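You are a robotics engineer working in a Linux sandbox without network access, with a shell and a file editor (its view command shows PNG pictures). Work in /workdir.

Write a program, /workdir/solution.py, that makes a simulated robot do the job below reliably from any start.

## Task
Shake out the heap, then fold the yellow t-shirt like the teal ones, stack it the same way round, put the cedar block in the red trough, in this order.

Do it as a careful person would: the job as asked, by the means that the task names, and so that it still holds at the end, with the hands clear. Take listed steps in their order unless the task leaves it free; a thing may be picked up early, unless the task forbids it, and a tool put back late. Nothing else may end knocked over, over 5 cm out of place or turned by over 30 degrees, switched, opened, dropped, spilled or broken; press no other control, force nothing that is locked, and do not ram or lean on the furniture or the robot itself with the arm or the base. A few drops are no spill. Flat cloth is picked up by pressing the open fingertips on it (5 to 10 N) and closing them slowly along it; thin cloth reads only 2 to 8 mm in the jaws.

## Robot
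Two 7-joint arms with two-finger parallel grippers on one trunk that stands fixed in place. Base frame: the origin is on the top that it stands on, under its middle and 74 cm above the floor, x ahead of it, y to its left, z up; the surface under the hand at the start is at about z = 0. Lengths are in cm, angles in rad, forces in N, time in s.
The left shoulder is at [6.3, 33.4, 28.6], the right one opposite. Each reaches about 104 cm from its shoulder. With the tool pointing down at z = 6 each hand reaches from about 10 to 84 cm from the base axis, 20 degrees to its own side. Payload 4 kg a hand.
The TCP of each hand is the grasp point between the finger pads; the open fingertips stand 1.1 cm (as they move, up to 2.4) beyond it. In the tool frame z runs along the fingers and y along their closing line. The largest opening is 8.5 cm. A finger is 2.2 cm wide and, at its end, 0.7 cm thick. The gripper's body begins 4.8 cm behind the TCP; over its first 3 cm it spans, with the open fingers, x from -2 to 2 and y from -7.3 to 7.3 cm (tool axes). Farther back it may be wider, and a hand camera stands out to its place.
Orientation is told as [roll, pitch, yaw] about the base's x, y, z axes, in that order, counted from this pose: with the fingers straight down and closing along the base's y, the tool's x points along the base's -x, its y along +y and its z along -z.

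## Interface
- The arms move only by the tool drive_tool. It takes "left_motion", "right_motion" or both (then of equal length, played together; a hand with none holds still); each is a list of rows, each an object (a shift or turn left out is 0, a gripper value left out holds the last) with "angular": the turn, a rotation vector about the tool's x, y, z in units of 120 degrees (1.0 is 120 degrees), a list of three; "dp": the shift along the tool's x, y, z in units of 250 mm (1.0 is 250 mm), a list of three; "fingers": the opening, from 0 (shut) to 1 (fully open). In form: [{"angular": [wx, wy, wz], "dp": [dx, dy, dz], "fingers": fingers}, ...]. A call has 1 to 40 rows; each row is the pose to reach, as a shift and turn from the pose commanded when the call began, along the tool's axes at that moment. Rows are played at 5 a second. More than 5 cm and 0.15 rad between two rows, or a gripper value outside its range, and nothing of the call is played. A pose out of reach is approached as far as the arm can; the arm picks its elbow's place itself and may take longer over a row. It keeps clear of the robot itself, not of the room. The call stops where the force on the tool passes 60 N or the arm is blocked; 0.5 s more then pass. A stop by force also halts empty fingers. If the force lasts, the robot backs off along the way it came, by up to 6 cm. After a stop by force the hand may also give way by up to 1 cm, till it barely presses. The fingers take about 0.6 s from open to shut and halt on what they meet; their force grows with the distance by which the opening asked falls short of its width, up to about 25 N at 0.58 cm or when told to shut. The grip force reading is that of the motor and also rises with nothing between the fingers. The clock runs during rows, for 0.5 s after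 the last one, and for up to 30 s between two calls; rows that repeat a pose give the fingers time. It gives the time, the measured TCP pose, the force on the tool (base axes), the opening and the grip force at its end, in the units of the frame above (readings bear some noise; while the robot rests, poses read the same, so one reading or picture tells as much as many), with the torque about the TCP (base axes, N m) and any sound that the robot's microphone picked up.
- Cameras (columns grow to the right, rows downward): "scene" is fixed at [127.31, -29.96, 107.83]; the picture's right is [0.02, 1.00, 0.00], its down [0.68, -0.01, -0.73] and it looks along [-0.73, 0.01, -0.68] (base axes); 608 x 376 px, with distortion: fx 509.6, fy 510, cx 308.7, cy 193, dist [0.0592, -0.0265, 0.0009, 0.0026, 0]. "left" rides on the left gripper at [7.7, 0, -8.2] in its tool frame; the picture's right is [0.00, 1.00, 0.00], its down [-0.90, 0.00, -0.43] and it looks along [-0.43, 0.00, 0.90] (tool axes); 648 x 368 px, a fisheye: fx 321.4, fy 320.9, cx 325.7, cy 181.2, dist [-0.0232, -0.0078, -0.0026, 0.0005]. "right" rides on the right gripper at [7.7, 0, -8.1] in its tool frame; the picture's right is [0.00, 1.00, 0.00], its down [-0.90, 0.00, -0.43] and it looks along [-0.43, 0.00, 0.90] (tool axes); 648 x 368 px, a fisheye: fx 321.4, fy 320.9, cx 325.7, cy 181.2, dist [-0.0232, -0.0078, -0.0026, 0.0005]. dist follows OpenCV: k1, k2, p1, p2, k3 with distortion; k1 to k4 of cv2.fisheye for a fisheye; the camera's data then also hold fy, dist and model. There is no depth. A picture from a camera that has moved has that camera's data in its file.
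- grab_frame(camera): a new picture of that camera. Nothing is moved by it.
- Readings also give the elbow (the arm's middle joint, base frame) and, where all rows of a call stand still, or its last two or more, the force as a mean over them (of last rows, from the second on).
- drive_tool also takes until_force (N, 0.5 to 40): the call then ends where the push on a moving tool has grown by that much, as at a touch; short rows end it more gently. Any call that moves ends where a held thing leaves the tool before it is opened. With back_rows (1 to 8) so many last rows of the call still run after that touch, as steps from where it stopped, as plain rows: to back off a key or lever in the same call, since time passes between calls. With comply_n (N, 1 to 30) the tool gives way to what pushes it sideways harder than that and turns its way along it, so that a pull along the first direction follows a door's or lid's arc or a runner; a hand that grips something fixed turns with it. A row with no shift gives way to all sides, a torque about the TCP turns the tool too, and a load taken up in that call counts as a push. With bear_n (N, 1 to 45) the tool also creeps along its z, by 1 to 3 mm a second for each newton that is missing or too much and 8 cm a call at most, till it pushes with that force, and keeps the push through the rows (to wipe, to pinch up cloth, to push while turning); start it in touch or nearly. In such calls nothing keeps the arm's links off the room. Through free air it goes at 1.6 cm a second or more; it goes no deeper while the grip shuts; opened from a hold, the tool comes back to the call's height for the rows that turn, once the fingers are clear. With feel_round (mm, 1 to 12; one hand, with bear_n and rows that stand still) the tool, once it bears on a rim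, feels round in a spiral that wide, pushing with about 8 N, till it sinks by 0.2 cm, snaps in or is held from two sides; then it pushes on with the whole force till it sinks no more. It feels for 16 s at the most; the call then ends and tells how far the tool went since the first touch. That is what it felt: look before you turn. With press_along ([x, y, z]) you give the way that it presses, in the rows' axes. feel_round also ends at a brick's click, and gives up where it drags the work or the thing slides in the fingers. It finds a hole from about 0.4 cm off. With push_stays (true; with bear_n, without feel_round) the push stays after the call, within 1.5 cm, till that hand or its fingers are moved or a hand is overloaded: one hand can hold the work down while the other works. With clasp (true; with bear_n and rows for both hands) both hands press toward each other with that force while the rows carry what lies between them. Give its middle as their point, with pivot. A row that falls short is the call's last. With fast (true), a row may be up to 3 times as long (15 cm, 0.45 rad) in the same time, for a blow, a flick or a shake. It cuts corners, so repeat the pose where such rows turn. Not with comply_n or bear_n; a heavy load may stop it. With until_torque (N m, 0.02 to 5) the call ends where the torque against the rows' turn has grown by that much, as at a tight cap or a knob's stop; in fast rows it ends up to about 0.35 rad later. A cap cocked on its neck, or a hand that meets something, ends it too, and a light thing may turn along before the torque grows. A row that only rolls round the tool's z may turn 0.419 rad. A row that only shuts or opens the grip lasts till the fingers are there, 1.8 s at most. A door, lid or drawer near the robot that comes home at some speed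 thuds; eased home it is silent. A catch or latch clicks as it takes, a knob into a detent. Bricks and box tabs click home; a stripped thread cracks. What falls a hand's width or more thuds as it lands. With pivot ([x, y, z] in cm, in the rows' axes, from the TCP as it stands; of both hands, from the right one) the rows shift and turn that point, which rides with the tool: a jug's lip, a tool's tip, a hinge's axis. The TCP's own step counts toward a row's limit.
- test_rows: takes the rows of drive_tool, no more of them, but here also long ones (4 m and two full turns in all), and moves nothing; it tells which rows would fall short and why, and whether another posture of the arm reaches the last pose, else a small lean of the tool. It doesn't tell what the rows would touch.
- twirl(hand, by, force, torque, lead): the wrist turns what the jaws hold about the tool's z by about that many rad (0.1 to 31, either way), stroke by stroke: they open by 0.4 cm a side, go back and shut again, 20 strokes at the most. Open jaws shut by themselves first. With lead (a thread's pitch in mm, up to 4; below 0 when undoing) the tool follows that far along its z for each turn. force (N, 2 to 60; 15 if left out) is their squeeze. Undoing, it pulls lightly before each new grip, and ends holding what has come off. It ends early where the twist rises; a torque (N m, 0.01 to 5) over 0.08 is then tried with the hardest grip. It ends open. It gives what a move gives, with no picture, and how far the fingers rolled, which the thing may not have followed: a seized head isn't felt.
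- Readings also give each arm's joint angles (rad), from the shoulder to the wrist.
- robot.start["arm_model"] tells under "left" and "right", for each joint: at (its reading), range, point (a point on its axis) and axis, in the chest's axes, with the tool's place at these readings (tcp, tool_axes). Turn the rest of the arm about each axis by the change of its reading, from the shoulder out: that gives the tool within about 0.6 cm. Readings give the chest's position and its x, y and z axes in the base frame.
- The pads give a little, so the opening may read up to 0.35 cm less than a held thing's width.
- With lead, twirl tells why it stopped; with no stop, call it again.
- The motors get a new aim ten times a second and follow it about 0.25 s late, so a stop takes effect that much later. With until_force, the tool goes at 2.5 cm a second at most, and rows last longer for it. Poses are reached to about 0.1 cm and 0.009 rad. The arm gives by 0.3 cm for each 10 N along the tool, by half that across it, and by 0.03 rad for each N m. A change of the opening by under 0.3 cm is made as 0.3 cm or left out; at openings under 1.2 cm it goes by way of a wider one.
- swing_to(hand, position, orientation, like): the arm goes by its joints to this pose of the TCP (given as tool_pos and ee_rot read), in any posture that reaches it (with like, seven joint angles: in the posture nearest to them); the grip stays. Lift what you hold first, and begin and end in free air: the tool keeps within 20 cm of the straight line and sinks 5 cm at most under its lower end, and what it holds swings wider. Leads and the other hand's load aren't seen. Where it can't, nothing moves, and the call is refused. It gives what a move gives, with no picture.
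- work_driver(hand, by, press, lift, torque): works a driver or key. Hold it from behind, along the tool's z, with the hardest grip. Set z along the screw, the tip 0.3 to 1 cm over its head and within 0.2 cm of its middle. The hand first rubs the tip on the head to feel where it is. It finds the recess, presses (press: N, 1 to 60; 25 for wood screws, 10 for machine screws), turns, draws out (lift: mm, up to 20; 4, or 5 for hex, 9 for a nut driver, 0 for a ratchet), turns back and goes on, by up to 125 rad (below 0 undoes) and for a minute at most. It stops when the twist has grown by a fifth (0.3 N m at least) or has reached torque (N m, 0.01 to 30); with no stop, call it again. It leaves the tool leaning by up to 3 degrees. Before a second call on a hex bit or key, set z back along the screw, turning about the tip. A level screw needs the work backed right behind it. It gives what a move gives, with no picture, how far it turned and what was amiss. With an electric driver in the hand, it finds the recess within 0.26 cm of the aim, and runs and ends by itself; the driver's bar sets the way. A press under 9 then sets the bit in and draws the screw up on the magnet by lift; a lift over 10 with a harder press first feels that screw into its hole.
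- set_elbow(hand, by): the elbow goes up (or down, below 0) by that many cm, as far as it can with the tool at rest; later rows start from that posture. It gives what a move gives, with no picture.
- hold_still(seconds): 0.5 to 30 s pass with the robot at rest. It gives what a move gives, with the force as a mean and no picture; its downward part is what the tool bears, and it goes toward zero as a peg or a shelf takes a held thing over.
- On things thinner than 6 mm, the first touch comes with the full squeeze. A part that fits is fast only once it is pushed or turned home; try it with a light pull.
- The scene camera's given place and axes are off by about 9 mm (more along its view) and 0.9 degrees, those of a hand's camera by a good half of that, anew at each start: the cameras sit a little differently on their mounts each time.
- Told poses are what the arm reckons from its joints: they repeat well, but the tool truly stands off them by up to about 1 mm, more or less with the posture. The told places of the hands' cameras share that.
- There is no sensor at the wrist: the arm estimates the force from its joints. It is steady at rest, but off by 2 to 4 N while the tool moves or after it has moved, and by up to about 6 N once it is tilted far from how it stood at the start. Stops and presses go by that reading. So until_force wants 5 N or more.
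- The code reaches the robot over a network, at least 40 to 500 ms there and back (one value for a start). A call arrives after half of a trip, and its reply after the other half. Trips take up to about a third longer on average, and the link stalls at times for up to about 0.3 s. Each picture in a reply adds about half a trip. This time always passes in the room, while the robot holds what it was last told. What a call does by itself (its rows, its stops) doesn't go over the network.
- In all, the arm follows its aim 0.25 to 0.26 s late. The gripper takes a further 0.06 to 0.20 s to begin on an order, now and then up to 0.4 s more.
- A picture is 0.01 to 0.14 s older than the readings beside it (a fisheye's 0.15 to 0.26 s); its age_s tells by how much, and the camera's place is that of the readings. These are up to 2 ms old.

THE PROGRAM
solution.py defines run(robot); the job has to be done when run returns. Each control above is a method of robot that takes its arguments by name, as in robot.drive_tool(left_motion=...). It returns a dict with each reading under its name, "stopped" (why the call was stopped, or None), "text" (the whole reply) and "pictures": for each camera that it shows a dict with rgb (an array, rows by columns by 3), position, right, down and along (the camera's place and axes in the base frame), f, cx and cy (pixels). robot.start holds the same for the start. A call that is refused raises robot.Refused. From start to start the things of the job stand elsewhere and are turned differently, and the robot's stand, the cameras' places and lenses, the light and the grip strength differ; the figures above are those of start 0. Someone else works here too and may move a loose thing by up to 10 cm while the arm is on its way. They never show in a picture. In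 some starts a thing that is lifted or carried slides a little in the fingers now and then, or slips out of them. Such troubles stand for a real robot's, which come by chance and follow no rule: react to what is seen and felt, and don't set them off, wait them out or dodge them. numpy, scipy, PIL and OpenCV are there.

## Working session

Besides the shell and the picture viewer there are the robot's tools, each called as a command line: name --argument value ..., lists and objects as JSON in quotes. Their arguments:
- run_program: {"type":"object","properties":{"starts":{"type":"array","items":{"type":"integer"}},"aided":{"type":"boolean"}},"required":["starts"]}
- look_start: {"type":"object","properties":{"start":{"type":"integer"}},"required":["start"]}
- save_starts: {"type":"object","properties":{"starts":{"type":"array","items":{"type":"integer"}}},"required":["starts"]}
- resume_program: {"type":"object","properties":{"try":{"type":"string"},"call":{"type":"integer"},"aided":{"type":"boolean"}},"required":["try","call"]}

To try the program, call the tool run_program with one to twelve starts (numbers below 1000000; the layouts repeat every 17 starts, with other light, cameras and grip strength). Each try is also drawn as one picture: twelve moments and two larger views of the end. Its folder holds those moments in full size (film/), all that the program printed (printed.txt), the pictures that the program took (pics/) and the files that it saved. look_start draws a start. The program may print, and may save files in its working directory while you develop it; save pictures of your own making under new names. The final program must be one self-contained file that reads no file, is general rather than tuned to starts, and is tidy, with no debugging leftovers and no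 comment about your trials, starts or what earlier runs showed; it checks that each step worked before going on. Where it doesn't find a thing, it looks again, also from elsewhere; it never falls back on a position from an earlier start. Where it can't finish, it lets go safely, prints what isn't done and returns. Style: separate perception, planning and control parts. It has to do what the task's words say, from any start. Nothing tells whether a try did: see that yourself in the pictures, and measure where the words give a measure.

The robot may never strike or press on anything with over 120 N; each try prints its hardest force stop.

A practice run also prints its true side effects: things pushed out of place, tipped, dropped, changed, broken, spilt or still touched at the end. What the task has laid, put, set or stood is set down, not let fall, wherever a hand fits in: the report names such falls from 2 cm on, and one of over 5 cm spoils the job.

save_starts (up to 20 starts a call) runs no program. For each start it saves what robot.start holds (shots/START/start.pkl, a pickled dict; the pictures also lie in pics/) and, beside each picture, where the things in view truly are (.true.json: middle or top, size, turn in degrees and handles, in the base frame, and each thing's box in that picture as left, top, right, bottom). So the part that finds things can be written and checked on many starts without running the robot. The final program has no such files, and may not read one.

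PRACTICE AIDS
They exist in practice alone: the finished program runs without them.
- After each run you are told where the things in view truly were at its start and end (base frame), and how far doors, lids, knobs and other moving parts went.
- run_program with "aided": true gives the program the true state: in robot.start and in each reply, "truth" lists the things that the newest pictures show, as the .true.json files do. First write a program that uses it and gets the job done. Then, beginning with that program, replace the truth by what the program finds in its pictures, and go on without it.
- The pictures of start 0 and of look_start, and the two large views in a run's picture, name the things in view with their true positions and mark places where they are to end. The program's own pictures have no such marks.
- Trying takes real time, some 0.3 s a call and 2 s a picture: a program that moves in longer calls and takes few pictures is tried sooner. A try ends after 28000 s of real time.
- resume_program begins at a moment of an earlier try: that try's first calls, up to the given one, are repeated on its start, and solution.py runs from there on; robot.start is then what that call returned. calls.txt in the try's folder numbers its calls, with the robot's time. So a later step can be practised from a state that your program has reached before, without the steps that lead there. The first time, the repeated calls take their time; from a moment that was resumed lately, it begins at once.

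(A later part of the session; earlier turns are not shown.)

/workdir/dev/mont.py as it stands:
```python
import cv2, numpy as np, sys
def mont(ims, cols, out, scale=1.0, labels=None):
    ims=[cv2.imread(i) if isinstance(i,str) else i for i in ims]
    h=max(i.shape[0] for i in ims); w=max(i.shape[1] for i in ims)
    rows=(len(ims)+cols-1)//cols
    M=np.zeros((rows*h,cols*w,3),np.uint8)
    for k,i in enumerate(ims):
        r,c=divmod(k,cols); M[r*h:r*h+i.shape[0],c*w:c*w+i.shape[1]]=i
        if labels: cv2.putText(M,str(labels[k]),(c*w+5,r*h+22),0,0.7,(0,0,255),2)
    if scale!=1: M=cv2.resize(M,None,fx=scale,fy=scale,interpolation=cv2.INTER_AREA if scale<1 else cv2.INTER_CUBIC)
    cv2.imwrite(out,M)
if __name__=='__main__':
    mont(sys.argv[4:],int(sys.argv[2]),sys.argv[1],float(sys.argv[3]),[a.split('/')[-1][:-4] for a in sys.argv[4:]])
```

View /workdir/dev/m0.png

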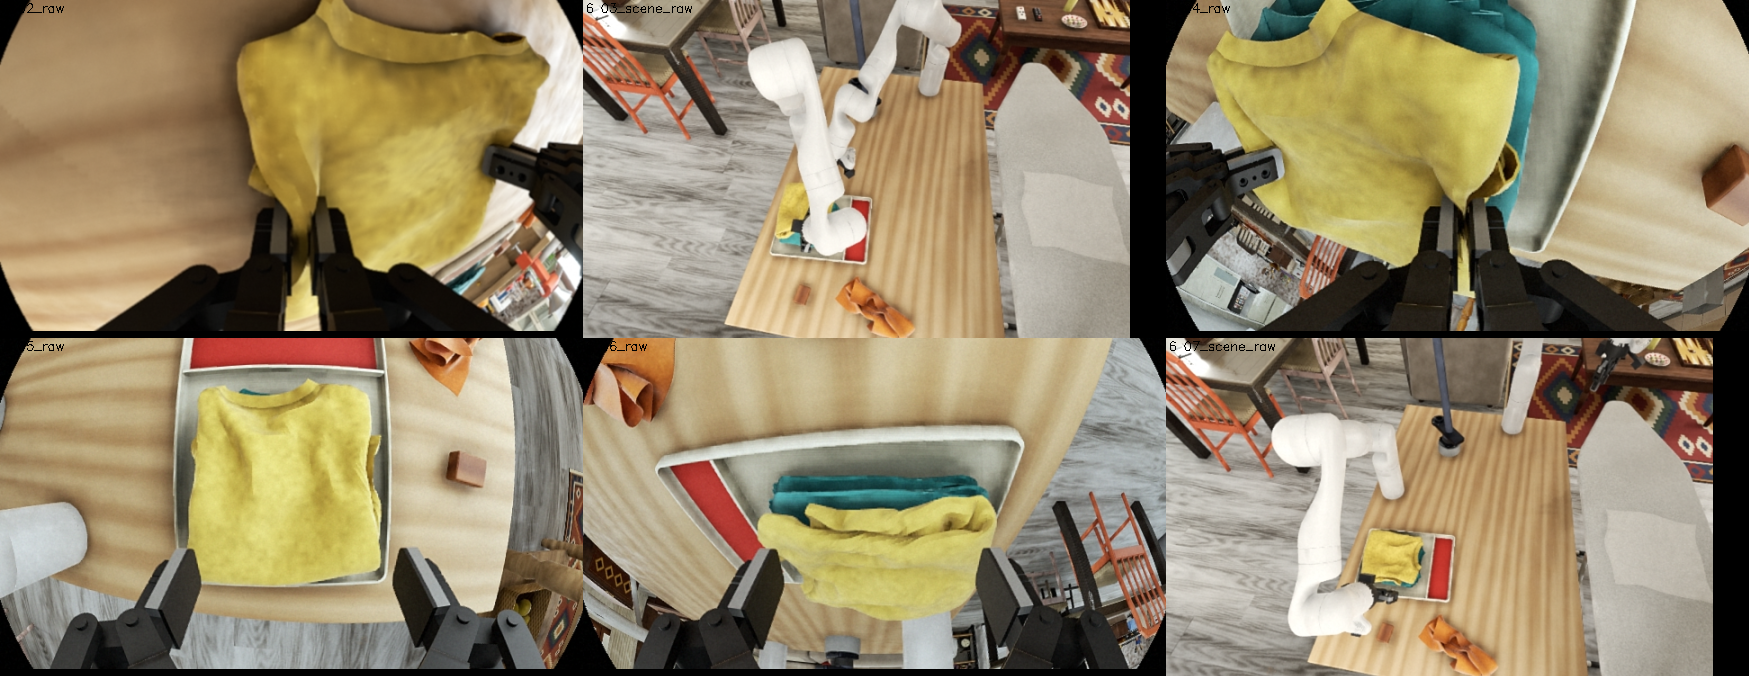

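```bash
cd /workdir && ls && wc -l src/* dev/* && cat src/10_geometry.py src/20_perception.py src/25_shirt.py
```

```text
dev
pics
runs
shots
solution.py
src
start0
     84 src/10_geometry.py
    121 src/20_perception.py
     52 src/25_shirt.py
    149 src/40_control.py
      2 dev/b.sh
     78 dev/base0.py
    169 dev/base1.py
     14 dev/col.py
     16 dev/e1.py
     39 dev/e2.py
     30 dev/e3.py
     26 dev/geo.py
     36 dev/hook.py
   5353 dev/m0.png
   6618 dev/m1.png
   6446 dev/m2.png
     13 dev/mont.py
     18 dev/o.py
      1 dev/p.py
      2 dev/s.sh
      4 dev/v.sh
     22 dev/x4.py
     36 dev/x5.py
     23 dev/x6.py
     15 dev/x7.py
     48 dev/x_common.py
  19415 total
"""Shake out the yellow t-shirt, fold it like the teal ones, stack it, put the block in the trough.

Lengths are in cm and angles in degrees. A tool pose is [x, y, z, yaw, lean_x, lean_y]: the
fingers point down, turned by yaw, and then lean toward the heading of (lean_x, lean_y).
"""
import cv2
import numpy as np
from scipy import ndimage, optimize
from scipy.spatial import cKDTree
from scipy.spatial.transform import Rotation

# ======================================================================================
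# Geometry of the robot and of its work table
# ======================================================================================

HANDS = ("left", "right")
OTHER = {"left": "right", "right": "left"}
SHOULDER = {"left": np.array([6.0, 33.0]), "right": np.array([6.0, -33.0])}
FINGERS_DOWN = np.diag([-1.0, 1.0, -1.0])
CAMERA_IN_TOOL = np.array([7.7, 0.0, -8.2])
FULL_OPENING = 8.5


def unit(angle):
    return np.array([np.cos(np.radians(angle)), np.sin(np.radians(angle))])


def heading(vector):
    return float(np.degrees(np.arctan2(vector[1], vector[0])))


def length(vector):
    return np.linalg.norm(vector, axis=-1)


def normed(vector):
    return np.asarray(vector, float) / max(length(vector), 1e-9)


def left_of(vector):
    return np.array([-vector[1], vector[0]])


def nearest_turn(angle, to, period=360.0):
    """The angle, shifted by whole periods to lie nearest to another one."""
    return to + (angle - to + period / 2) % period - period / 2


# The robot is mounted aslant on its table: U runs along the table, V across it.
U, V = unit(-45.0), unit(45.0)
FAR_EDGE = 50.0  # along V; beyond it furniture stands higher than the table


def table_point(u, v):
    return u * U + v * V


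def pose(xy, z, yaw, lean=(0.0, 0.0)):
    return np.array([xy[0], xy[1], z, yaw, lean[0], lean[1]], float)


def at_height(tool_pose, z):
    return np.r_[tool_pose[:2], z, tool_pose[3:]]


def shifted(tool_pose, shift):
    return tool_pose + np.r_[shift, np.zeros(6 - len(shift))]


def lean_matrix(lean):
    return Rotation.from_rotvec([lean[1], -lean[0], 0.0], degrees=True).as_matrix()


def tool_axes(tool_pose):
    spin = Rotation.from_euler("z", tool_pose[3], degrees=True).as_matrix()
    return lean_matrix(tool_pose[4:]) @ spin @ FINGERS_DOWN


def tip_reach(opening):
    """How far the fingertips stand beyond the TCP; they swing on an arc as they close."""
    link = 5.7
    return 2.4 - link + np.sqrt(link ** 2 - (opening / 2 - 0.55) ** 2)


# ======================================================================================
# Perception
# ======================================================================================

def project(camera, points):
    """Pixel columns and rows of points in the base frame; negative where out of view."""
    ray = np.asarray(points, float) - camera["position"]
    x, y, z = (ray @ np.asarray(camera[axis]) for axis in ("right", "down", "along"))
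    k = camera["dist"]
    if camera["model"] == "fisheye":
        radius = np.maximum(np.hypot(x, y), 1e-9)
        angle = np.arctan2(radius, z)
        scale = angle * np.polyval([k[3], k[2], k[1], k[0], 1.0], angle ** 2) / radius
        a, b, seen = x * scale, y * scale, angle < 1.05
    else:
        x, y = x / np.maximum(z, 1e-6), y / np.maximum(z, 1e-6)
        r2 = x * x + y * y
        scale = np.polyval([k[4], k[1], k[0], 1.0], r2)
        a = x * scale + 2 * k[2] * x * y + k[3] * (r2 + 2 * x * x)
        b = y * scale + 2 * k[3] * x * y + k[2] * (r2 + 2 * y * y)
        seen = r2 < 1.5
    return (np.where(seen, camera["f"] * a + camera["cx"], -99.0),
            np.where(seen, camera["fy"] * b + camera["cy"], -99.0))


class TopView:
    """A picture redrawn as a map of one level plane, with U to the right and V upward."""

    def __init__(self, camera, centre, half_size, z, cell=0.15):
        self.camera, self.cell, self.z = camera, cell, z
        half_u, half_v = np.broadcast_to(half_size, 2)
        self.origin = np.asarray(centre) - half_u * U + half_v * V
        rows, columns = np.mgrid[:int(2 * half_v / cell), :int(2 * half_u / cell)]
        self.xy = self.to_base(np.dstack([columns, rows]))
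        source = project(camera, np.dstack([self.xy, np.full(rows.shape, z)]))
        self.rgb = cv2.remap(np.ascontiguousarray(camera["rgb"]), source[0].astype(np.float32),
                             source[1].astype(np.float32), cv2.INTER_LINEAR)
        smooth = cv2.GaussianBlur(self.rgb.astype(np.float32), (0, 0), 0.8)
        red, green, blue = np.moveaxis(np.log(smooth + 4.0), 2, 0)
        self.lit = smooth.max(axis=2) > 35
        self.brightness = green
        self.redness, self.warmth = red - green, green - blue

    def to_base(self, cells):
        cells = np.asarray(cells, float) * self.cell
        return self.origin + cells[..., :1] * U - cells[..., 1:] * V

    def to_cells(self, points):
        offset = (np.asarray(points) - self.origin) / self.cell
        return np.stack([offset @ U, -offset @ V], axis=-1)

    def sample(self, layer, points):
        cells = self.to_cells(points)
        return ndimage.map_coordinates(layer.astype(np.float32, copy=False),
                                       [cells[..., 1], cells[..., 0]], order=1, mode="nearest")

    def area(self, mask):
        return float(np.count_nonzero(mask)) * self.cell ** 2

    def morph(self, mask, operation, diameter):
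        size = int(diameter / self.cell) | 1
        kernel = cv2.getStructuringElement(cv2.MORPH_ELLIPSE, (size, size))
        return cv2.morphologyEx(mask.astype(np.uint8), operation, kernel) > 0

    def blobs(self, mask, least_area):
        """The filled connected parts of a mask, largest first."""
        contours, _ = cv2.findContours(mask.astype(np.uint8), cv2.RETR_EXTERNAL,
                                       cv2.CHAIN_APPROX_NONE)
        large = [c for c in contours if cv2.contourArea(c) * self.cell ** 2 >= least_area]
        return [cv2.drawContours(np.zeros(mask.shape, np.uint8), [c], 0, 1, -1) > 0
                for c in sorted(large, key=cv2.contourArea, reverse=True)]

    def outline(self, blob):
        contours, _ = cv2.findContours(blob.astype(np.uint8), cv2.RETR_EXTERNAL,
                                       cv2.CHAIN_APPROX_NONE)
        return self.to_base(max(contours, key=len)[:, 0])

    def wood_colour(self):
        """Redness and yellowness of the table, against which the camera's cast is judged."""
        yellowness = self.warmth - self.redness
        wood = self.lit & (self.redness > 0.03) & (self.redness < 0.45) & (self.warmth > 0.1)
        wood &= (yellowness > -0.1) & (yellowness < 0.36)
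        if not wood.any():
            return 0.2, 0.15
        return float(np.median(self.redness[wood])), float(np.median(yellowness[wood]))


class Cloth:
    """The yellow shirt as a top view shows it."""

    def __init__(self, view, mask, printed):
        self.view, self.mask, self.printed = view, mask, printed
        self.points = view.xy[mask]
        self.outline = view.outline(mask)
        self.area = view.area(mask)
        self.centre = self.points.mean(axis=0)

    def inward(self, point, radius=4.0):
        """The direction from a point of the outline into the cloth."""
        distance = length(self.points - point)
        return normed(self.points[distance < distance.min() + radius].mean(axis=0) - point)


def find_cloth(view):
    wood_red, wood_yellow = view.wood_colour()
    yellow = view.lit & (view.warmth - view.redness > wood_yellow + 0.2)
    yellow &= view.redness < wood_red + 0.17
    yellow = view.morph(yellow, cv2.MORPH_OPEN, 0.5)
    parts = view.blobs(yellow, 30.0)
    if not parts:
        return None
    red = view.lit & (view.redness > wood_red + 0.3) & (view.redness > view.warmth + 0.1)
    rim = view.morph(parts[0], cv2.MORPH_DILATE, 2.0)
    printed = np.zeros_like(red)
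    for patch in view.blobs(red, 0.5):
        if view.area(patch) < 60.0 and view.sample(rim, view.outline(patch)).mean() > 0.4:
            printed |= patch
    joined = view.morph(yellow | printed, cv2.MORPH_CLOSE, 1.3)
    return Cloth(view, view.blobs(joined, 30.0)[0], printed)


# The shirt's pattern: x across from its middle, y from the hem to the collar.
HALF_PATTERN = np.array([(0, 0), (14.1, 0), (14.1, 23), (17.7, 23), (22.2, 29.8), (5, 38.5),
                         (3.5, 36.8), (0, 36.4)], float)


def resample(polygon, spacing):
    closed = np.vstack([polygon, polygon[:1]])
    run = np.r_[0.0, np.cumsum(length(np.diff(closed, axis=0)))]
    stations = np.arange(0.0, run[-1], spacing)
    return np.column_stack([np.interp(stations, run, closed[:, k]) for k in (0, 1)])


PATTERN = np.vstack([HALF_PATTERN, HALF_PATTERN[-2:0:-1] * [-1, 1]])
PATTERN_EDGE = resample(PATTERN, 0.5)


class Frame:
    """A place and direction on the table; y points to the collar."""

    def __init__(self, origin, up):
        self.origin, self.up = np.asarray(origin, float), normed(up)
        self.across = -left_of(self.up)

    def to_base(self, points):
        return self.origin + np.asarray(points, float) @ np.array([self.across, self.up])

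    def to_local(self, points):
        return (np.asarray(points) - self.origin) @ np.array([self.across, self.up]).T


def fit_flat(cloth):
    """Lays the pattern on the outline. Gives its frame and the misfit of each pattern point."""
    outline = resample(cloth.outline, 0.5)
    seen, drawn = cKDTree(cloth.outline), cKDTree(resample(PATTERN, 0.15))

    def frame_of(p):
        return Frame(p[:2] - 19.0 * unit(p[2]), unit(p[2]))

    def misfit(p):
        frame = frame_of(p)
        return np.r_[seen.query(frame.to_base(PATTERN_EDGE))[0], drawn.query(frame.to_local(outline))[0]]

    def cost(p):
        return np.mean(np.log1p(misfit(p) ** 2))

    guesses = sorted((np.r_[cloth.centre, angle] for angle in range(0, 360, 15)), key=cost)[:4]
    best = min((optimize.minimize(cost, guess, method="Nelder-Mead", options={
        "initial_simplex": guess + np.vstack([np.zeros(3), np.diag([2, 2, 8])]),
        "xatol": 0.05, "fatol": 1e-3}) for guess in guesses), key=lambda result: result.fun)
    return frame_of(best.x), misfit(best.x)
```

```bash
cd /workdir && cat src/40_control.py dev/hook.py dev/b.sh dev/s.sh
```

```text
# ======================================================================================
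# Control
# ======================================================================================

class StepFailed(Exception):
    """A step did not have the effect that it was meant to have."""


class Leg:
    """One straight stretch of a move: goal poses and openings by hand."""

    def __init__(self, poses=None, openings=None, rows=1):
        self.poses, self.openings, self.rows = poses or {}, openings or {}, rows


class Arms:
    """Moves in the base frame, on top of the robot's tool-frame rows."""

    PARKED = {"left": pose((30, 44), 32, 190), "right": pose((46, -42), 32, 170)}

    def __init__(self, robot):
        self.robot, self.reading = robot, robot.start
        self.yaw = {h: heading(self.position(h)[:2] - SHOULDER[h]) + 180.0 for h in HANDS}

    def position(self, hand):
        return np.array(self.reading[hand + "_tool_pos"], float)

    def axes(self, hand):
        return Rotation.from_euler("xyz", self.reading[hand + "_ee_rot"]).as_matrix() @ FINGERS_DOWN

    def opening(self, hand):
        return self.reading[hand + "_opening"]

    def pose(self, hand):
        axes = self.axes(hand)
        lean = normed(axes[:2, 2]) * np.degrees(np.arccos(np.clip(-axes[2, 2], -1, 1)))
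        yaw = heading((lean_matrix(lean).T @ axes @ FINGERS_DOWN)[:, 0])
        return np.r_[self.position(hand), nearest_turn(yaw, self.yaw[hand]), lean]

    def poses(self, hands):
        return {hand: self.pose(hand) for hand in hands}

    def _paths(self, legs, step, turn):
        hands = [h for h in HANDS if any(h in leg.poses or h in leg.openings for leg in legs)]
        now, paths = self.poses(hands), {hand: [] for hand in hands}
        for leg in legs:
            change = {h: leg.poses.get(h, now[h]) - now[h] for h in hands}
            need = [max(length(c[:3]) / step, (abs(c[3]) + length(c[4:])) / turn)
                    for c in change.values()]
            count = max(leg.rows, int(np.ceil(max(need))))
            for h in hands:
                paths[h] += [(now[h] + change[h] * (k + 1) / count, leg.openings.get(h))
                             for k in range(count)]
                now[h] = now[h] + change[h]
        return paths

    def _rows(self, hand, path):
        origin, to_tool, rows = self.position(hand), self.axes(hand).T, []
        for goal, opening in path:
            turn = Rotation.from_matrix(to_tool @ tool_axes(goal)).as_rotvec(degrees=True)
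            row = {"dp": (to_tool @ (goal[:3] - origin) / 25.0).tolist(),
                   "angular": (turn / 120.0).tolist()}
            if opening is not None:
                row["fingers"] = float(np.clip(opening / FULL_OPENING, 0.0, 1.0))
            rows.append(row)
        return rows

    def can_drive(self, *legs):
        paths = self._paths(legs, 12.0, 25.0)
        motion = {h + "_motion": self._rows(h, path[:40]) for h, path in paths.items()}
        return "short" not in self.robot.test_rows(**motion)["text"]

    def drive(self, *legs, step=4.5, slack=3.0, **options):
        """Plays the legs. Fails where a hand ends off its goal, unless a touch is to end it."""
        pace = 3 if options.get("fast") else 1
        paths = self._paths(legs, step * pace, 7.5 * pace)
        for first in range(0, len(next(iter(paths.values()))), 40):
            part = {hand: path[first:first + 40] for hand, path in paths.items()}
            self.reading = self.robot.drive_tool(
                **{h + "_motion": self._rows(h, path) for h, path in part.items()}, **options)
            self.yaw.update({h: path[-1][0][3] for h, path in part.items()})
            if "until_force" in options and self.reading["stopped"]:
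                return
            off = max(length(path[-1][0][:3] - self.position(h)) for h, path in part.items())
            if off > slack:
                raise StepFailed(self.reading["stopped"] or "a hand fell short of its goal")

    def travel(self, hand, goal, elbow_out=0.0):
        """Takes a hand through free air to a pose, with the elbow up or so many rad outward."""
        if length(self.pose(hand) - goal) < 1.0:
            return
        bearing = heading(goal[:2] - SHOULDER[hand])
        side = 1.0 if hand == "left" else -1.0
        like = [-side * np.radians(bearing) - elbow_out, 0.5, -elbow_out, 1.5, 0.0, 1.1,
                side * np.radians(np.clip(180.0 + bearing - goal[3], -170.0, 170.0))]
        orientation = Rotation.from_matrix(tool_axes(goal) @ FINGERS_DOWN).as_euler("xyz")
        try:
            self.reading = self.robot.swing_to(hand=hand, position=goal[:3].tolist(),
                                               orientation=orientation.tolist(),
                                               like=[float(q) for q in like])
            self.yaw[hand] = goal[3]
        except self.robot.Refused:
            self.drive(Leg({hand: goal}))
        if length(self.position(hand) - goal[:3]) > 2.0:
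            raise StepFailed("a hand did not arrive")

    def park(self, hand):
        self.travel(hand, self.PARKED[hand])

    def set_opening(self, hands, opening):
        if any(abs(self.opening(hand) - opening) > 0.4 for hand in hands):
            self.drive(Leg(openings=dict.fromkeys(hands, opening)))

    def picture(self, camera):
        return self.robot.grab_frame(camera=camera)["pictures"][camera]

    def holds_cloth(self, hand):
        return 0.08 < self.opening(hand) < 3.0

    def check_hold(self, hands):
        if not all(self.holds_cloth(hand) for hand in hands):
            raise StepFailed("the cloth is not in the fingers")

    def pinch(self, goals, opening=4.0, surface=0.7, force=7.0):
        """From above the goals: presses the open fingertips on the cloth and closes them."""
        spread = dict.fromkeys(goals, opening)
        touch = surface + tip_reach(opening)
        self.drive(*(Leg({h: at_height(goal, z) for h, goal in goals.items()}, spread)
                     for z in (touch + 6.0, touch + 1.5, touch)))
        here = self.poses(goals)
        closing = [Leg({h: shifted(here[h], [0, 0, 0, 0.6 * (-1) ** k]) for h in goals},
                       dict.fromkeys(goals, width))
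                   for k, width in enumerate([*np.arange(opening - 0.8, 0.1, -0.8), 0, 0, 0])]
        self.drive(Leg(openings=spread, rows=2), *closing, bear_n=force, slack=5.0)

    def release(self, hands, opening=4.0, clear=24.0):
        here = self.poses(hands)
        self.drive(Leg(openings=dict.fromkeys(hands, opening)),
                   Leg({h: shifted(p, -4.0 * tool_axes(p)[:, 2]) for h, p in here.items()}, rows=2),
                   Leg({h: at_height(shifted(p, -4.0 * tool_axes(p)[:, 2]), max(clear, p[2]))
                        for h, p in here.items()}))

    def shake(self, hands, stroke, times=2):
        here = self.poses(hands)
        legs = [Leg({h: shifted(p, share * np.asarray(stroke)) for h, p in here.items()})
                for share in (1, 1, 0, 0) * times]
        self.drive(*legs, fast=True, slack=6.0)



# ---- development hook ----
import time as _time, pickle as _pickle, os as _os, builtins as _b, traceback as _tb
def print(*a):
    with open("log.txt","a") as f: _b.print(*a,file=f)
class _Proxy:
    def __init__(s,r):
        s._r=r; s.Refused=r.Refused; s.start=r.start; s.n=0; s.k=0; s.t0=_time.time(); s.truth=None; s.tag=""; s.all={}
        if "left_tool_pos" not in s.start: s.start=s.hold_still(seconds=.5)
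        s._truth(s.start)
    def _truth(s,r):
        for t in r.get("truth") or []:
            s.all[t["name"]]=t
            if t["name"].startswith("yellow"): s.truth=t
    def __getattr__(s,name):
        def f(**kw):
            s.k+=1
            try: r=getattr(s._r,name)(**kw)
            except s.Refused as e: print(f"#{s.k} {name} REFUSED",str(e)[:200]); raise
            if name=="grab_frame":
                s.n+=1; s._truth(r); c=kw["camera"]
                _pickle.dump({"cam":r["pictures"][c],"truth":r.get("truth"),"call":s.k},open(f"s{s.n:02d}_{c}_{s.tag}.pkl","wb"))
                t=s.truth if r.get("truth") else None
                print(f"#{s.k} SHOT {s.n} {c} {s.tag}", *( [t.get("own_corners"),t.get("neck"),t.get("lies_open"),t.get("top_z")] if t else []))
            elif name=="test_rows":
                if "short" in r["text"]: print(f"#{s.k} test:",r["text"][:160])
            else:
                hs=[h for h in HANDS if h+"_motion" in kw or kw.get("hand")==h]
                ex=[l[:170] for l in r["text"].split("\n") if not l.startswith(("time","left_","right_","chest","left joints","right joints","stops so far"))]
                print(f"#{s.k} {name[:5]} t{r['time']:.0f} w{_time.time()-s.t0:.0f}",*[f"{h[0]}{np.round(r[h+'_tool_pos'],1).tolist()} f{r[h+'_ft_force']} o{r[h+'_opening']} g{r[h+'_gripper_force']:.0f} q{np.round(r[h+'_joint angles'],1)[[0,2,6]].tolist()}".replace(", ",",") for h in hs],*(["!!",*ex] if ex else []))
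            return r
        return f
_run=run
def run(robot):
    try: _run(_Proxy(robot))
    except Exception: print("CRASH",_tb.format_exc())
#!/bin/bash
cd /workdir; cat src/[1-4]*.py "$@" dev/hook.py > solution.py; python3 -c "import ast;ast.parse(open('solution.py').read())"; date
#!/bin/bash
date; for d in "$@"; do echo "== $d"; grep -E "^[^# ]|!!|REFUSED|SHOT.*\[|test:" $d/log.txt | grep -v -E "changed by as much|raw" | sed -E 's/^(#[0-9]+) .*!!/\1 !!/' | cut -c1-${W:-200}; tail -3 $d/log.txt | grep -o " t[0-9]* w[0-9]*" | tail -1; done
```

```bash
cd /workdir && cat dev/x_common.py dev/x5.py dev/x6.py dev/p.py dev/o.py
```

```text
def hand_extent(yaw):
    """How far the upright hand reaches toward the far edge."""
    hull=np.array([[10.5,3],[10.5,-3],[2,7.3],[2,-7.3],[-2,7.3],[-2,-7.3],[-4.8,0]])
    return float((hull@tool_axes(pose((0,0),0,yaw))[:2,:2].T@V).max())
def yaw_for(h,xy,close_dir,pref=None):
    mid=heading(np.asarray(xy)-SHOULDER[h])+180
    pref=mid if pref is None else pref
    want=heading(close_dir)+90
    c=[y for y in want+np.arange(-540,541,10) if abs(y-mid)<150 and xy@V+hand_extent(y)<FAR_EDGE]
    if not c: return None
    return min(c,key=lambda y:abs(nearest_turn(y,want,180)-want)*8+abs(y-pref))
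def view_pose(target,height,yaw,lean):
    P=pose((0,0),0,yaw,lean); P[:3]=np.r_[target,height]-tool_axes(P)@CAMERA_IN_TOOL; return P
def look(A,tag="",z=.6):
    A.park("left"); A.travel("right",view_pose(table_point(27,26),56,225,18*V)); A.set_opening(["right"],8.5)
    A.robot.tag=tag
    return find_cloth(TopView(A.picture("right"),table_point(30,21),(42,34),z))
def grasp_two(A,pts,dirs,end=135,w=4.0,orders=None,**kw):
    for order in orders or sorted([(0,1),(1,0)],key=lambda o:pts[o[1]][1]-pts[o[0]][1]):
        sep=nearest_turn(heading(pts[order[0]]-pts[order[1]]),90)
        yaws={h:yaw_for(h,pts[i],dirs[i],.5*(heading(pts[i]-SHOULDER[h])+180)+.5*(heading(table_point(26,25)-SHOULDER[h])+180+sep-(sep if end is None else end))) for h,i in zip(HANDS,order)}
        if None in yaws.values(): continue
        T={h:pose(pts[i],20,yaws[h]) for h,i in zip(HANDS,order)}
        A.travel("right",T["right"]); A.travel("left",T["left"])
        A.pinch(T,w,**kw); return T
    raise StepFailed("no grasp")
class Pair:
    def __init__(s,A):
        s.A=A; s.T=A.poses(HANDS); d=s.T["left"][:2]-s.T["right"][:2]
        s.sep=nearest_turn(heading(d),90); s.D=length(d); s.mid=(s.T["left"][:2]+s.T["right"][:2])/2
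    def leg(s,c,z,ang,D=None):
        D=D or s.D
        return Leg({h:pose(c+sg*D/2*unit(ang),z,s.T[h][3]+ang-s.sep,max(0,z-30)*1.3*normed(c-SHOULDER[h])) for h,sg in zip(HANDS,(1,-1))})
def hang_two(A,ang=135,span=None,toward=1,L=38,end=None,H=44):
    P=Pair(A); c=table_point(26,22)
    A.drive(*[P.leg(P.mid+(c-P.mid)*t,12+(H-12)*t**.7,P.sep+(ang-P.sep)*t) for t in np.linspace(0,1,5)])
    A.check_hold(HANDS)
    if span is None:
        A.drive(P.leg(c,H,ang,min(P.D+20,52)),until_force=5,step=1)
        P.D=length(A.position("left")-A.position("right"))-1.6; print("stretched",P.D)
    else: P.D=span
    A.drive(P.leg(c,H,ang))
    d=unit(ang-90)*toward
    A.shake(HANDS,np.r_[7*d,-5])
    A.check_hold(HANDS)
    e=c+d*(18 if toward>0 else 13) if end is None else end
    A.drive(P.leg(e-d*(L-2),L+1,ang),P.leg(e-d*5,6,ang),P.leg(e,3.2,ang))
    A.release(HANDS)
def edge_point(C,F,p,d):
    """where the line through the pattern point p along d leaves the cloth"""
    d=normed(d); Q=F.to_local(C.points)-p; Q=Q[(abs(Q@left_of(d))<.5)&(abs(Q@d)<5)]
    return np.asarray(p)+d*(Q@d).max()
def dirv(F,d): return F.to_base(normed(d))-F.origin
def fold(A,pts,tos,heights,lean=35,zend=3.4,w=3.2,closing=None):
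    d=normed(tos[0]-pts[0]+tos[1]-pts[1])
    T=grasp_two(A,pts,[d if closing is None else closing]*2,end=None,w=w)
    idx={h:int(np.argmin([length(T[h][:2]-p) for p in pts])) for h in HANDS}
    def leg(t):
        s=(1-np.cos(np.pi*t))/2
        return Leg({h:pose(pts[i]+(tos[i]-pts[i])*s,2.7+(zend-2.7)*s+heights[i]*np.sin(np.pi*t),T[h][3],-d*lean*t) for h,i in idx.items()})
    A.drive(*[leg(t) for t in np.linspace(0,.5,6)[1:]],step=3)
    A.robot.tag="raw"; A.picture("left"); A.picture("right")
    A.drive(*[leg(t) for t in np.linspace(.5,1,6)[1:]],step=3)
    A.release(HANDS,2.5)
def run(robot):
    A=Arms(robot)
    C=look(A,"a"); F,e=fit_flat(C); print("fit",F.origin,heading(F.up),e.mean(),e.max())
    ns=[normed([sg*.42,.9]) for sg in (-1,1)]
    pts=[F.to_base(edge_point(C,F,np.array([sg*11.,35.5]),n)-.9*n) for sg,n in zip((-1,1),ns)]
    grasp_two(A,pts,[F.up]*2,w=3.2); hang_two(A,toward=-1,end=table_point(25,10),span=length(pts[0]-pts[1]),L=35)
    for sg in (1,-1):
        C=look(A,"flat")
        if sg==1: F,e=fit_flat(C); print("fit",F.origin,heading(F.up),e.mean(),e.max())
        x=np.array([sg,0.])
        loc=[edge_point(C,F,np.array([sg*14.,2.0]),x),edge_point(C,F,np.array([sg*21.,28.5]),x)]
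        pts=[F.to_base(p-x*k) for p,k in zip(loc,(.9,1.3))]; tos=[F.to_base([sg*(18+k)-p[0],p[1]]) for p,k in zip(loc,(.9,1.3))]
        fold(A,pts,tos,[length(a-b)*.36 for a,b in zip(pts,tos)],lean=25)
    C=look(A,"strip")
    y=np.array([0,1.])
    loc=[edge_point(C,F,np.array([sg*7.3,37.]),y)-.9*y for sg in (1,-1)]
    pts=[F.to_base(p) for p in loc]; tos=[F.to_base([p[0],36.5-p[1]]) for p in loc]
    try: fold(A,pts,tos,[13,13],lean=0)
    except StepFailed as e: print("FAIL",e)
    C=look(A,"packet")
def run(robot):
    A=Arms(robot)
    C=look(A,"a",z=1.5)
    r=cv2.minAreaRect(C.points.astype('f4')); up=unit(nearest_turn(r[2],45,90)); F=Frame(r[0],up); Q=F.to_local(C.points); lo,hi=Q.min(0),Q.max(0); print(lo,hi,heading(up))
    G=Frame([34.5,-48.4],unit(50))
    y=lo[1]+YG; row=Q[abs(Q[:,1]-y)<1]
    T={h:pose(F.to_base([x,y]),20,heading(up)+180,sg*LEAN*F.across-B0*up) for h,x,sg in (("left",row[:,0].min()+IN,1),("right",row[:,0].max()-IN,-1))}
    A.travel("right",T["right"],.8); A.travel("left",T["left"])
    A.pinch(T,W,surface=1.4,force=8)
    robot.tag="raw"; A.picture("left")
    D=length(A.position("left")-A.position("right"))+DD
    def leg(Fr,yy,z,back=B0):
        return Leg({h:pose(Fr.to_base([-sg*D/2,yy]),z,heading(Fr.up)+180,sg*LEAN*Fr.across-back*Fr.up) for h,sg in (("left",1),("right",-1))})
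    ye=-10+YG
    A.drive(leg(F,y-1,8),leg(F,y-8,20),step=3)
    A.drive(leg(G,ye,20,25),leg(G,ye-DR,16,25),step=3)
    A.picture("scene")
    A.drive(leg(G,ye-DR,12,25),leg(G,ye,7.7,25),step=1.5)
    A.picture("right")
    A.release(HANDS,W)
    A.drive(Leg({"left":pose((35,-5),30,A.pose("left")[3])})); A.park("left")
    A.travel("right",view_pose(G.origin,32,230,22*V)); A.set_opening(["right"],8.5); A.picture("right")
    A.travel("right",view_pose(G.origin+24*U,17,135,25*-U)); A.picture("right"); A.picture("scene")
YG,LEAN,IN,W,DD,B0,DR=11.5,20,0.8,4.8,-1.2,18,0
# ortho montage of saved shots:  o.py cols scale files...   (env RAW=1: raw pictures; WIN=u,v,hu,hv; Z)
import sys,pickle,glob,os; sys.path.insert(0,'/workdir/dev')
from mont import mont
for f in sorted(glob.glob('/workdir/src/[12]*.py')): exec(open(f).read())
ims=[];ls=[]; W=[float(v) for v in os.environ.get('WIN','29,23,33,30').split(',')]; sc=float(sys.argv[2])
for f in sys.argv[3:]:
    d=pickle.load(open(f,'rb')); c=d['cam']
    if c['model']!='fisheye' or 'raw' in f or os.environ.get('RAW'): o=cv2.resize(c['rgb'],None,fx=sc,fy=sc,interpolation=cv2.INTER_AREA if sc<1 else cv2.INTER_CUBIC)
    else:
        tv=TopView(c,table_point(*W[:2]),W[2:],float(os.environ.get('Z',.6)),.15/sc); o=tv.rgb; px=lambda p:tuple(int(v) for v in tv.to_cells(np.array(p[:2])))
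        for u in range(-10,90,10):
            for v in range(-30,56,10): cv2.circle(o,px(table_point(u,v)),2 if u*v==0 else 1,(0,0,255),-1)
        for t in d['truth'] or []:
            if t['name'].startswith('yellow'):
                for k,p in zip('hHSsn',t['own_corners']+[t['neck']]):
                    cv2.circle(o,px(p),2,(255,0,255),-1); cv2.putText(o,k,px(p),0,.45,(160,0,255),1)
    o=np.ascontiguousarray(o[...,::-1]); cv2.putText(o,f.split('/')[-2].split('start')[-1][:9]+' '+f.split('/')[-1][1:-4].replace('_right','').replace('_left',''),(2,12),0,.42,(0,0,0),1); ims.append(o)
mont(ims,int(sys.argv[1]),'/workdir/dev/m0.png')
```

```bash
cd /workdir && ls runs; ls runs/011_start6 runs/007_start6 runs/005_start* | head -120; cat dev/base1.py | sed -n 100,169p
```

```text
002_start0
003_start0
004_start0
004_start1
004_start10
005_start0
005_start1
005_start2
005_start4
005_start6
005_start8
006_start6
007_start6
008_start6
009_start0
009_start1
010_start0
010_start1
011_start6
runs/005_start0:
calls.txt
film
film.png
log.txt
pics
printed.txt
s01_scene_hang1.pkl
s02_right_it0.pkl
s03_scene_hang1.pkl
s04_right_it1.pkl
s05_scene_hang1.pkl
s06_right_it2.pkl
s07_scene_hang1.pkl
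s08_right_it3.pkl
s09_scene_hang1.pkl
s10_right_it4.pkl
s11_scene_hang1.pkl
s12_right_it5.pkl
solution.py

runs/005_start1:
calls.txt
film
film.png
log.txt
pics
printed.txt
s01_scene_hang1.pkl
s02_right_it0.pkl
solution.py

runs/005_start2:
calls.txt
film
film.png
log.txt
pics
printed.txt
s01_scene_hang1.pkl
s02_right_it0.pkl
s03_scene_hang1.pkl
s04_right_it1.pkl
solution.py

runs/005_start4:
calls.txt
film
film.png
log.txt
pics
printed.txt
s01_scene_hang1.pkl
s02_right_it0.pkl
s03_scene_hang1.pkl
s04_right_it1.pkl
s05_scene_hang1.pkl
s06_right_it2.pkl
s07_scene_hang1.pkl
s08_right_it3.pkl
s09_scene_hang1.pkl
s10_right_it4.pkl
s11_scene_hang1.pkl
s12_right_it5.pkl
solution.py

runs/005_start6:
calls.txt
film
film.png
log.txt
pics
printed.txt
s01_scene_hang1.pkl
s02_right_it0.pkl
s03_scene_hang1.pkl
s04_right_it1.pkl
s05_scene_hang2.pkl
s06_right_it2.pkl
s07_scene_hang2.pkl
s08_right_it3.pkl
solution.py

runs/005_start8:
calls.txt
film
film.png
log.txt
pics
printed.txt
s01_scene_hang1.pkl
s02_right_it0.pkl
solution.py

runs/007_start6:
calls.txt
film
film.png
log.txt
pics
printed.txt
s01_right_a.pkl
s02_right_flat.pkl
s03_left_raw.pkl
s04_right_raw.pkl
s05_right_flat.pkl
s06_left_raw.pkl
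s07_right_raw.pkl
s08_right_strip.pkl
s09_left_raw.pkl
s10_right_raw.pkl
s11_right_packet.pkl
solution.py

runs/011_start6:
calls.txt
film
film.png
log.txt
pics
    def shot(s, cam, tag=""):
        r = s.robot.grab_frame(camera=cam); s.n += 1
        pickle.dump({"cam": r["pictures"][cam], "truth": r.get("truth"), "last":{k:v for k,v in s.last.items() if k!='pictures'}}, open(f"s{s.n:02d}_{cam}_{tag}.pkl", "wb"))
        for t in r.get("truth") or []:
            if t["name"].startswith("yellow"): print("  TRUTH",s.n,tag, t["own_corners"],t["neck"],t["lies_open"],t["top_z"]); s.truth=t
        return r["pictures"][cam]
    def view_pose(s,h,xy,height=52):
        phi=head(np.asarray(xy)-SH[h]); P=pose((0,0),0,phi+180,18*unit(phi))
        P[:3]=np.r_[xy,height]-axes(P)@[7.7,0,-8.2]
        return P
    def pinch(s,targets,w=4.0,z=0.0,force=7):
        g=lambda v:{h[0]+"g":v for h in targets}
        at=lambda zz:{h:np.r_[P[:2],zz,P[3:]] for h,P in targets.items()}
        s.go({**at(z+11),**g(w)},fast=True)
        s.go(at(z+tip(w)+2),at(z+tip(w)+.7),step=3.5)
        now={h:s.now(h,s.at[h][3]) for h in targets}
        s.go({**g(w),"n":2},*[{**g(v),**{h:now[h]+[0,0,0,.6*(i%2*2-1),0,0] for h in targets}} for i,v in enumerate([*np.linspace(w,0,6)[1:],0,0])],bear_n=force)
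    def release(s,hs,w=4.5,up=14):
        s.go({h[0]+"g":w for h in hs},{h:s.at[h]+[0,0,up,0,0,0] for h in hs})
PARK={"left":pose((30,42),32,170),"right":pose((48,-40),32,170)}
def look(A,tag):
    P=pose((0,0),0,225,18*V); P[:3]=np.r_[uv(28,27),56]-axes(P)@[7.7,0,-8.2]
    up={h:np.r_[A.at[h][:2],max(A.at[h][2],28)] for h in HANDS}
    A.go(up,{"left":PARK["left"],"right":P,"rg":8.5},fast=True)
    return A.shot("right",tag)
def shake(A,hs,d,n=2):
    legs=[]; d=np.r_[d,0,0,0]
    for i in range(n):
        legs+=[{h:A.at[h]+d for h in hs}]*2+[{h:A.at[h]-d for h in hs}]*2
    A.go(*legs,{h:A.at[h] for h in hs},fast=True)
def hang_one(A,p,inw,w=4.0,z=0):
    h="left" if (p@U<p@V+4 and np.linalg.norm(p-SH["left"])>27) or np.linalg.norm(p-SH["right"])<27 else "right"
    o="right" if h=="left" else "left"
    P=pose(p,22,yaw_for(h,p,inw))
    A.go({o:PARK[o]},{h:P,h[0]+"g":w},fast=True)
    A.pinch({h:P},w)
    swing_lay(A,h)
def swing_lay(A,h):
    sg=1 if h=="right" else -1
    top=uv(31-sg*12,28); yaw=head(top-SH[h])+180
    A.go({h:np.r_[.7*A.at[h][:2]+.3*top,28]},{h:pose(top,56,yaw,30*norm(top-SH[h]))})
    shake(A,[h],np.r_[3*U,4])
    A.shot("scene","hang1")
    A.go({h:pose(uv(31-sg*18,28),44,yaw,20*norm(top-SH[h]))},{h:pose(uv(31+sg*23,28),4,yaw)})
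    A.release([h])
def hang_two(A,pts,dirs,w=4.0,span=None,maxspan=56):
    for order in sorted([(0,1),(1,0)],key=lambda o:pts[o[1]][1]-pts[o[0]][1]):
        sep=head(pts[order[0]]-pts[order[1]]); sep=(sep+90)%360-90
        T={h:pose(pts[i],20,yaw_for(h,pts[i],dirs[i],.5*(head(pts[i]-SH[h])+180)+.5*(head(uv(26,25)-SH[h])+180+sep-135))) for h,i in zip(HANDS,order)}
        if A.go(T,{h:np.r_[P[:2],3] for h,P in T.items()},fast=True,test=1): break
    else: return False
    A.go({**T,"lg":w,"rg":w},fast=True)
    A.pinch(T,w)
    D=np.linalg.norm(pts[0]-pts[1]); mid=(pts[0]+pts[1])/2
    def both(c,z,D,ang=135):
        return {h:pose(c+sg*D/2*unit(ang),z,T[h][3]+ang-sep,max(0,z-30)*1.2*norm(c-SH[h])) for h,sg in zip(HANDS,(1,-1))}
    c=uv(27,20)
    A.go(*[both(mid+(c-mid)*t,12+31*t,D,sep+(135-sep)*t) for t in np.linspace(0,1,5)])
    if span is None:
        A.go(both(c,43,maxspan),until_force=5,step=1)
        D=np.linalg.norm(A.meas("left")[0]-A.meas("right")[0]); print("stretched",D); D-=2
    else: D=span
    A.go(both(c,43,D))
    shake(A,HANDS,np.r_[4*V,3])
    A.shot("scene","hang2")
    A.go(both(uv(27,8),37,D),both(uv(27,36),6,D),both(uv(27,41),3.2,D))
    A.release(HANDS)
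    return True
def inward_at(P,t,r=5):
    return norm(P[np.linalg.norm(P-t,axis=1)<r].mean(0)-t)
```

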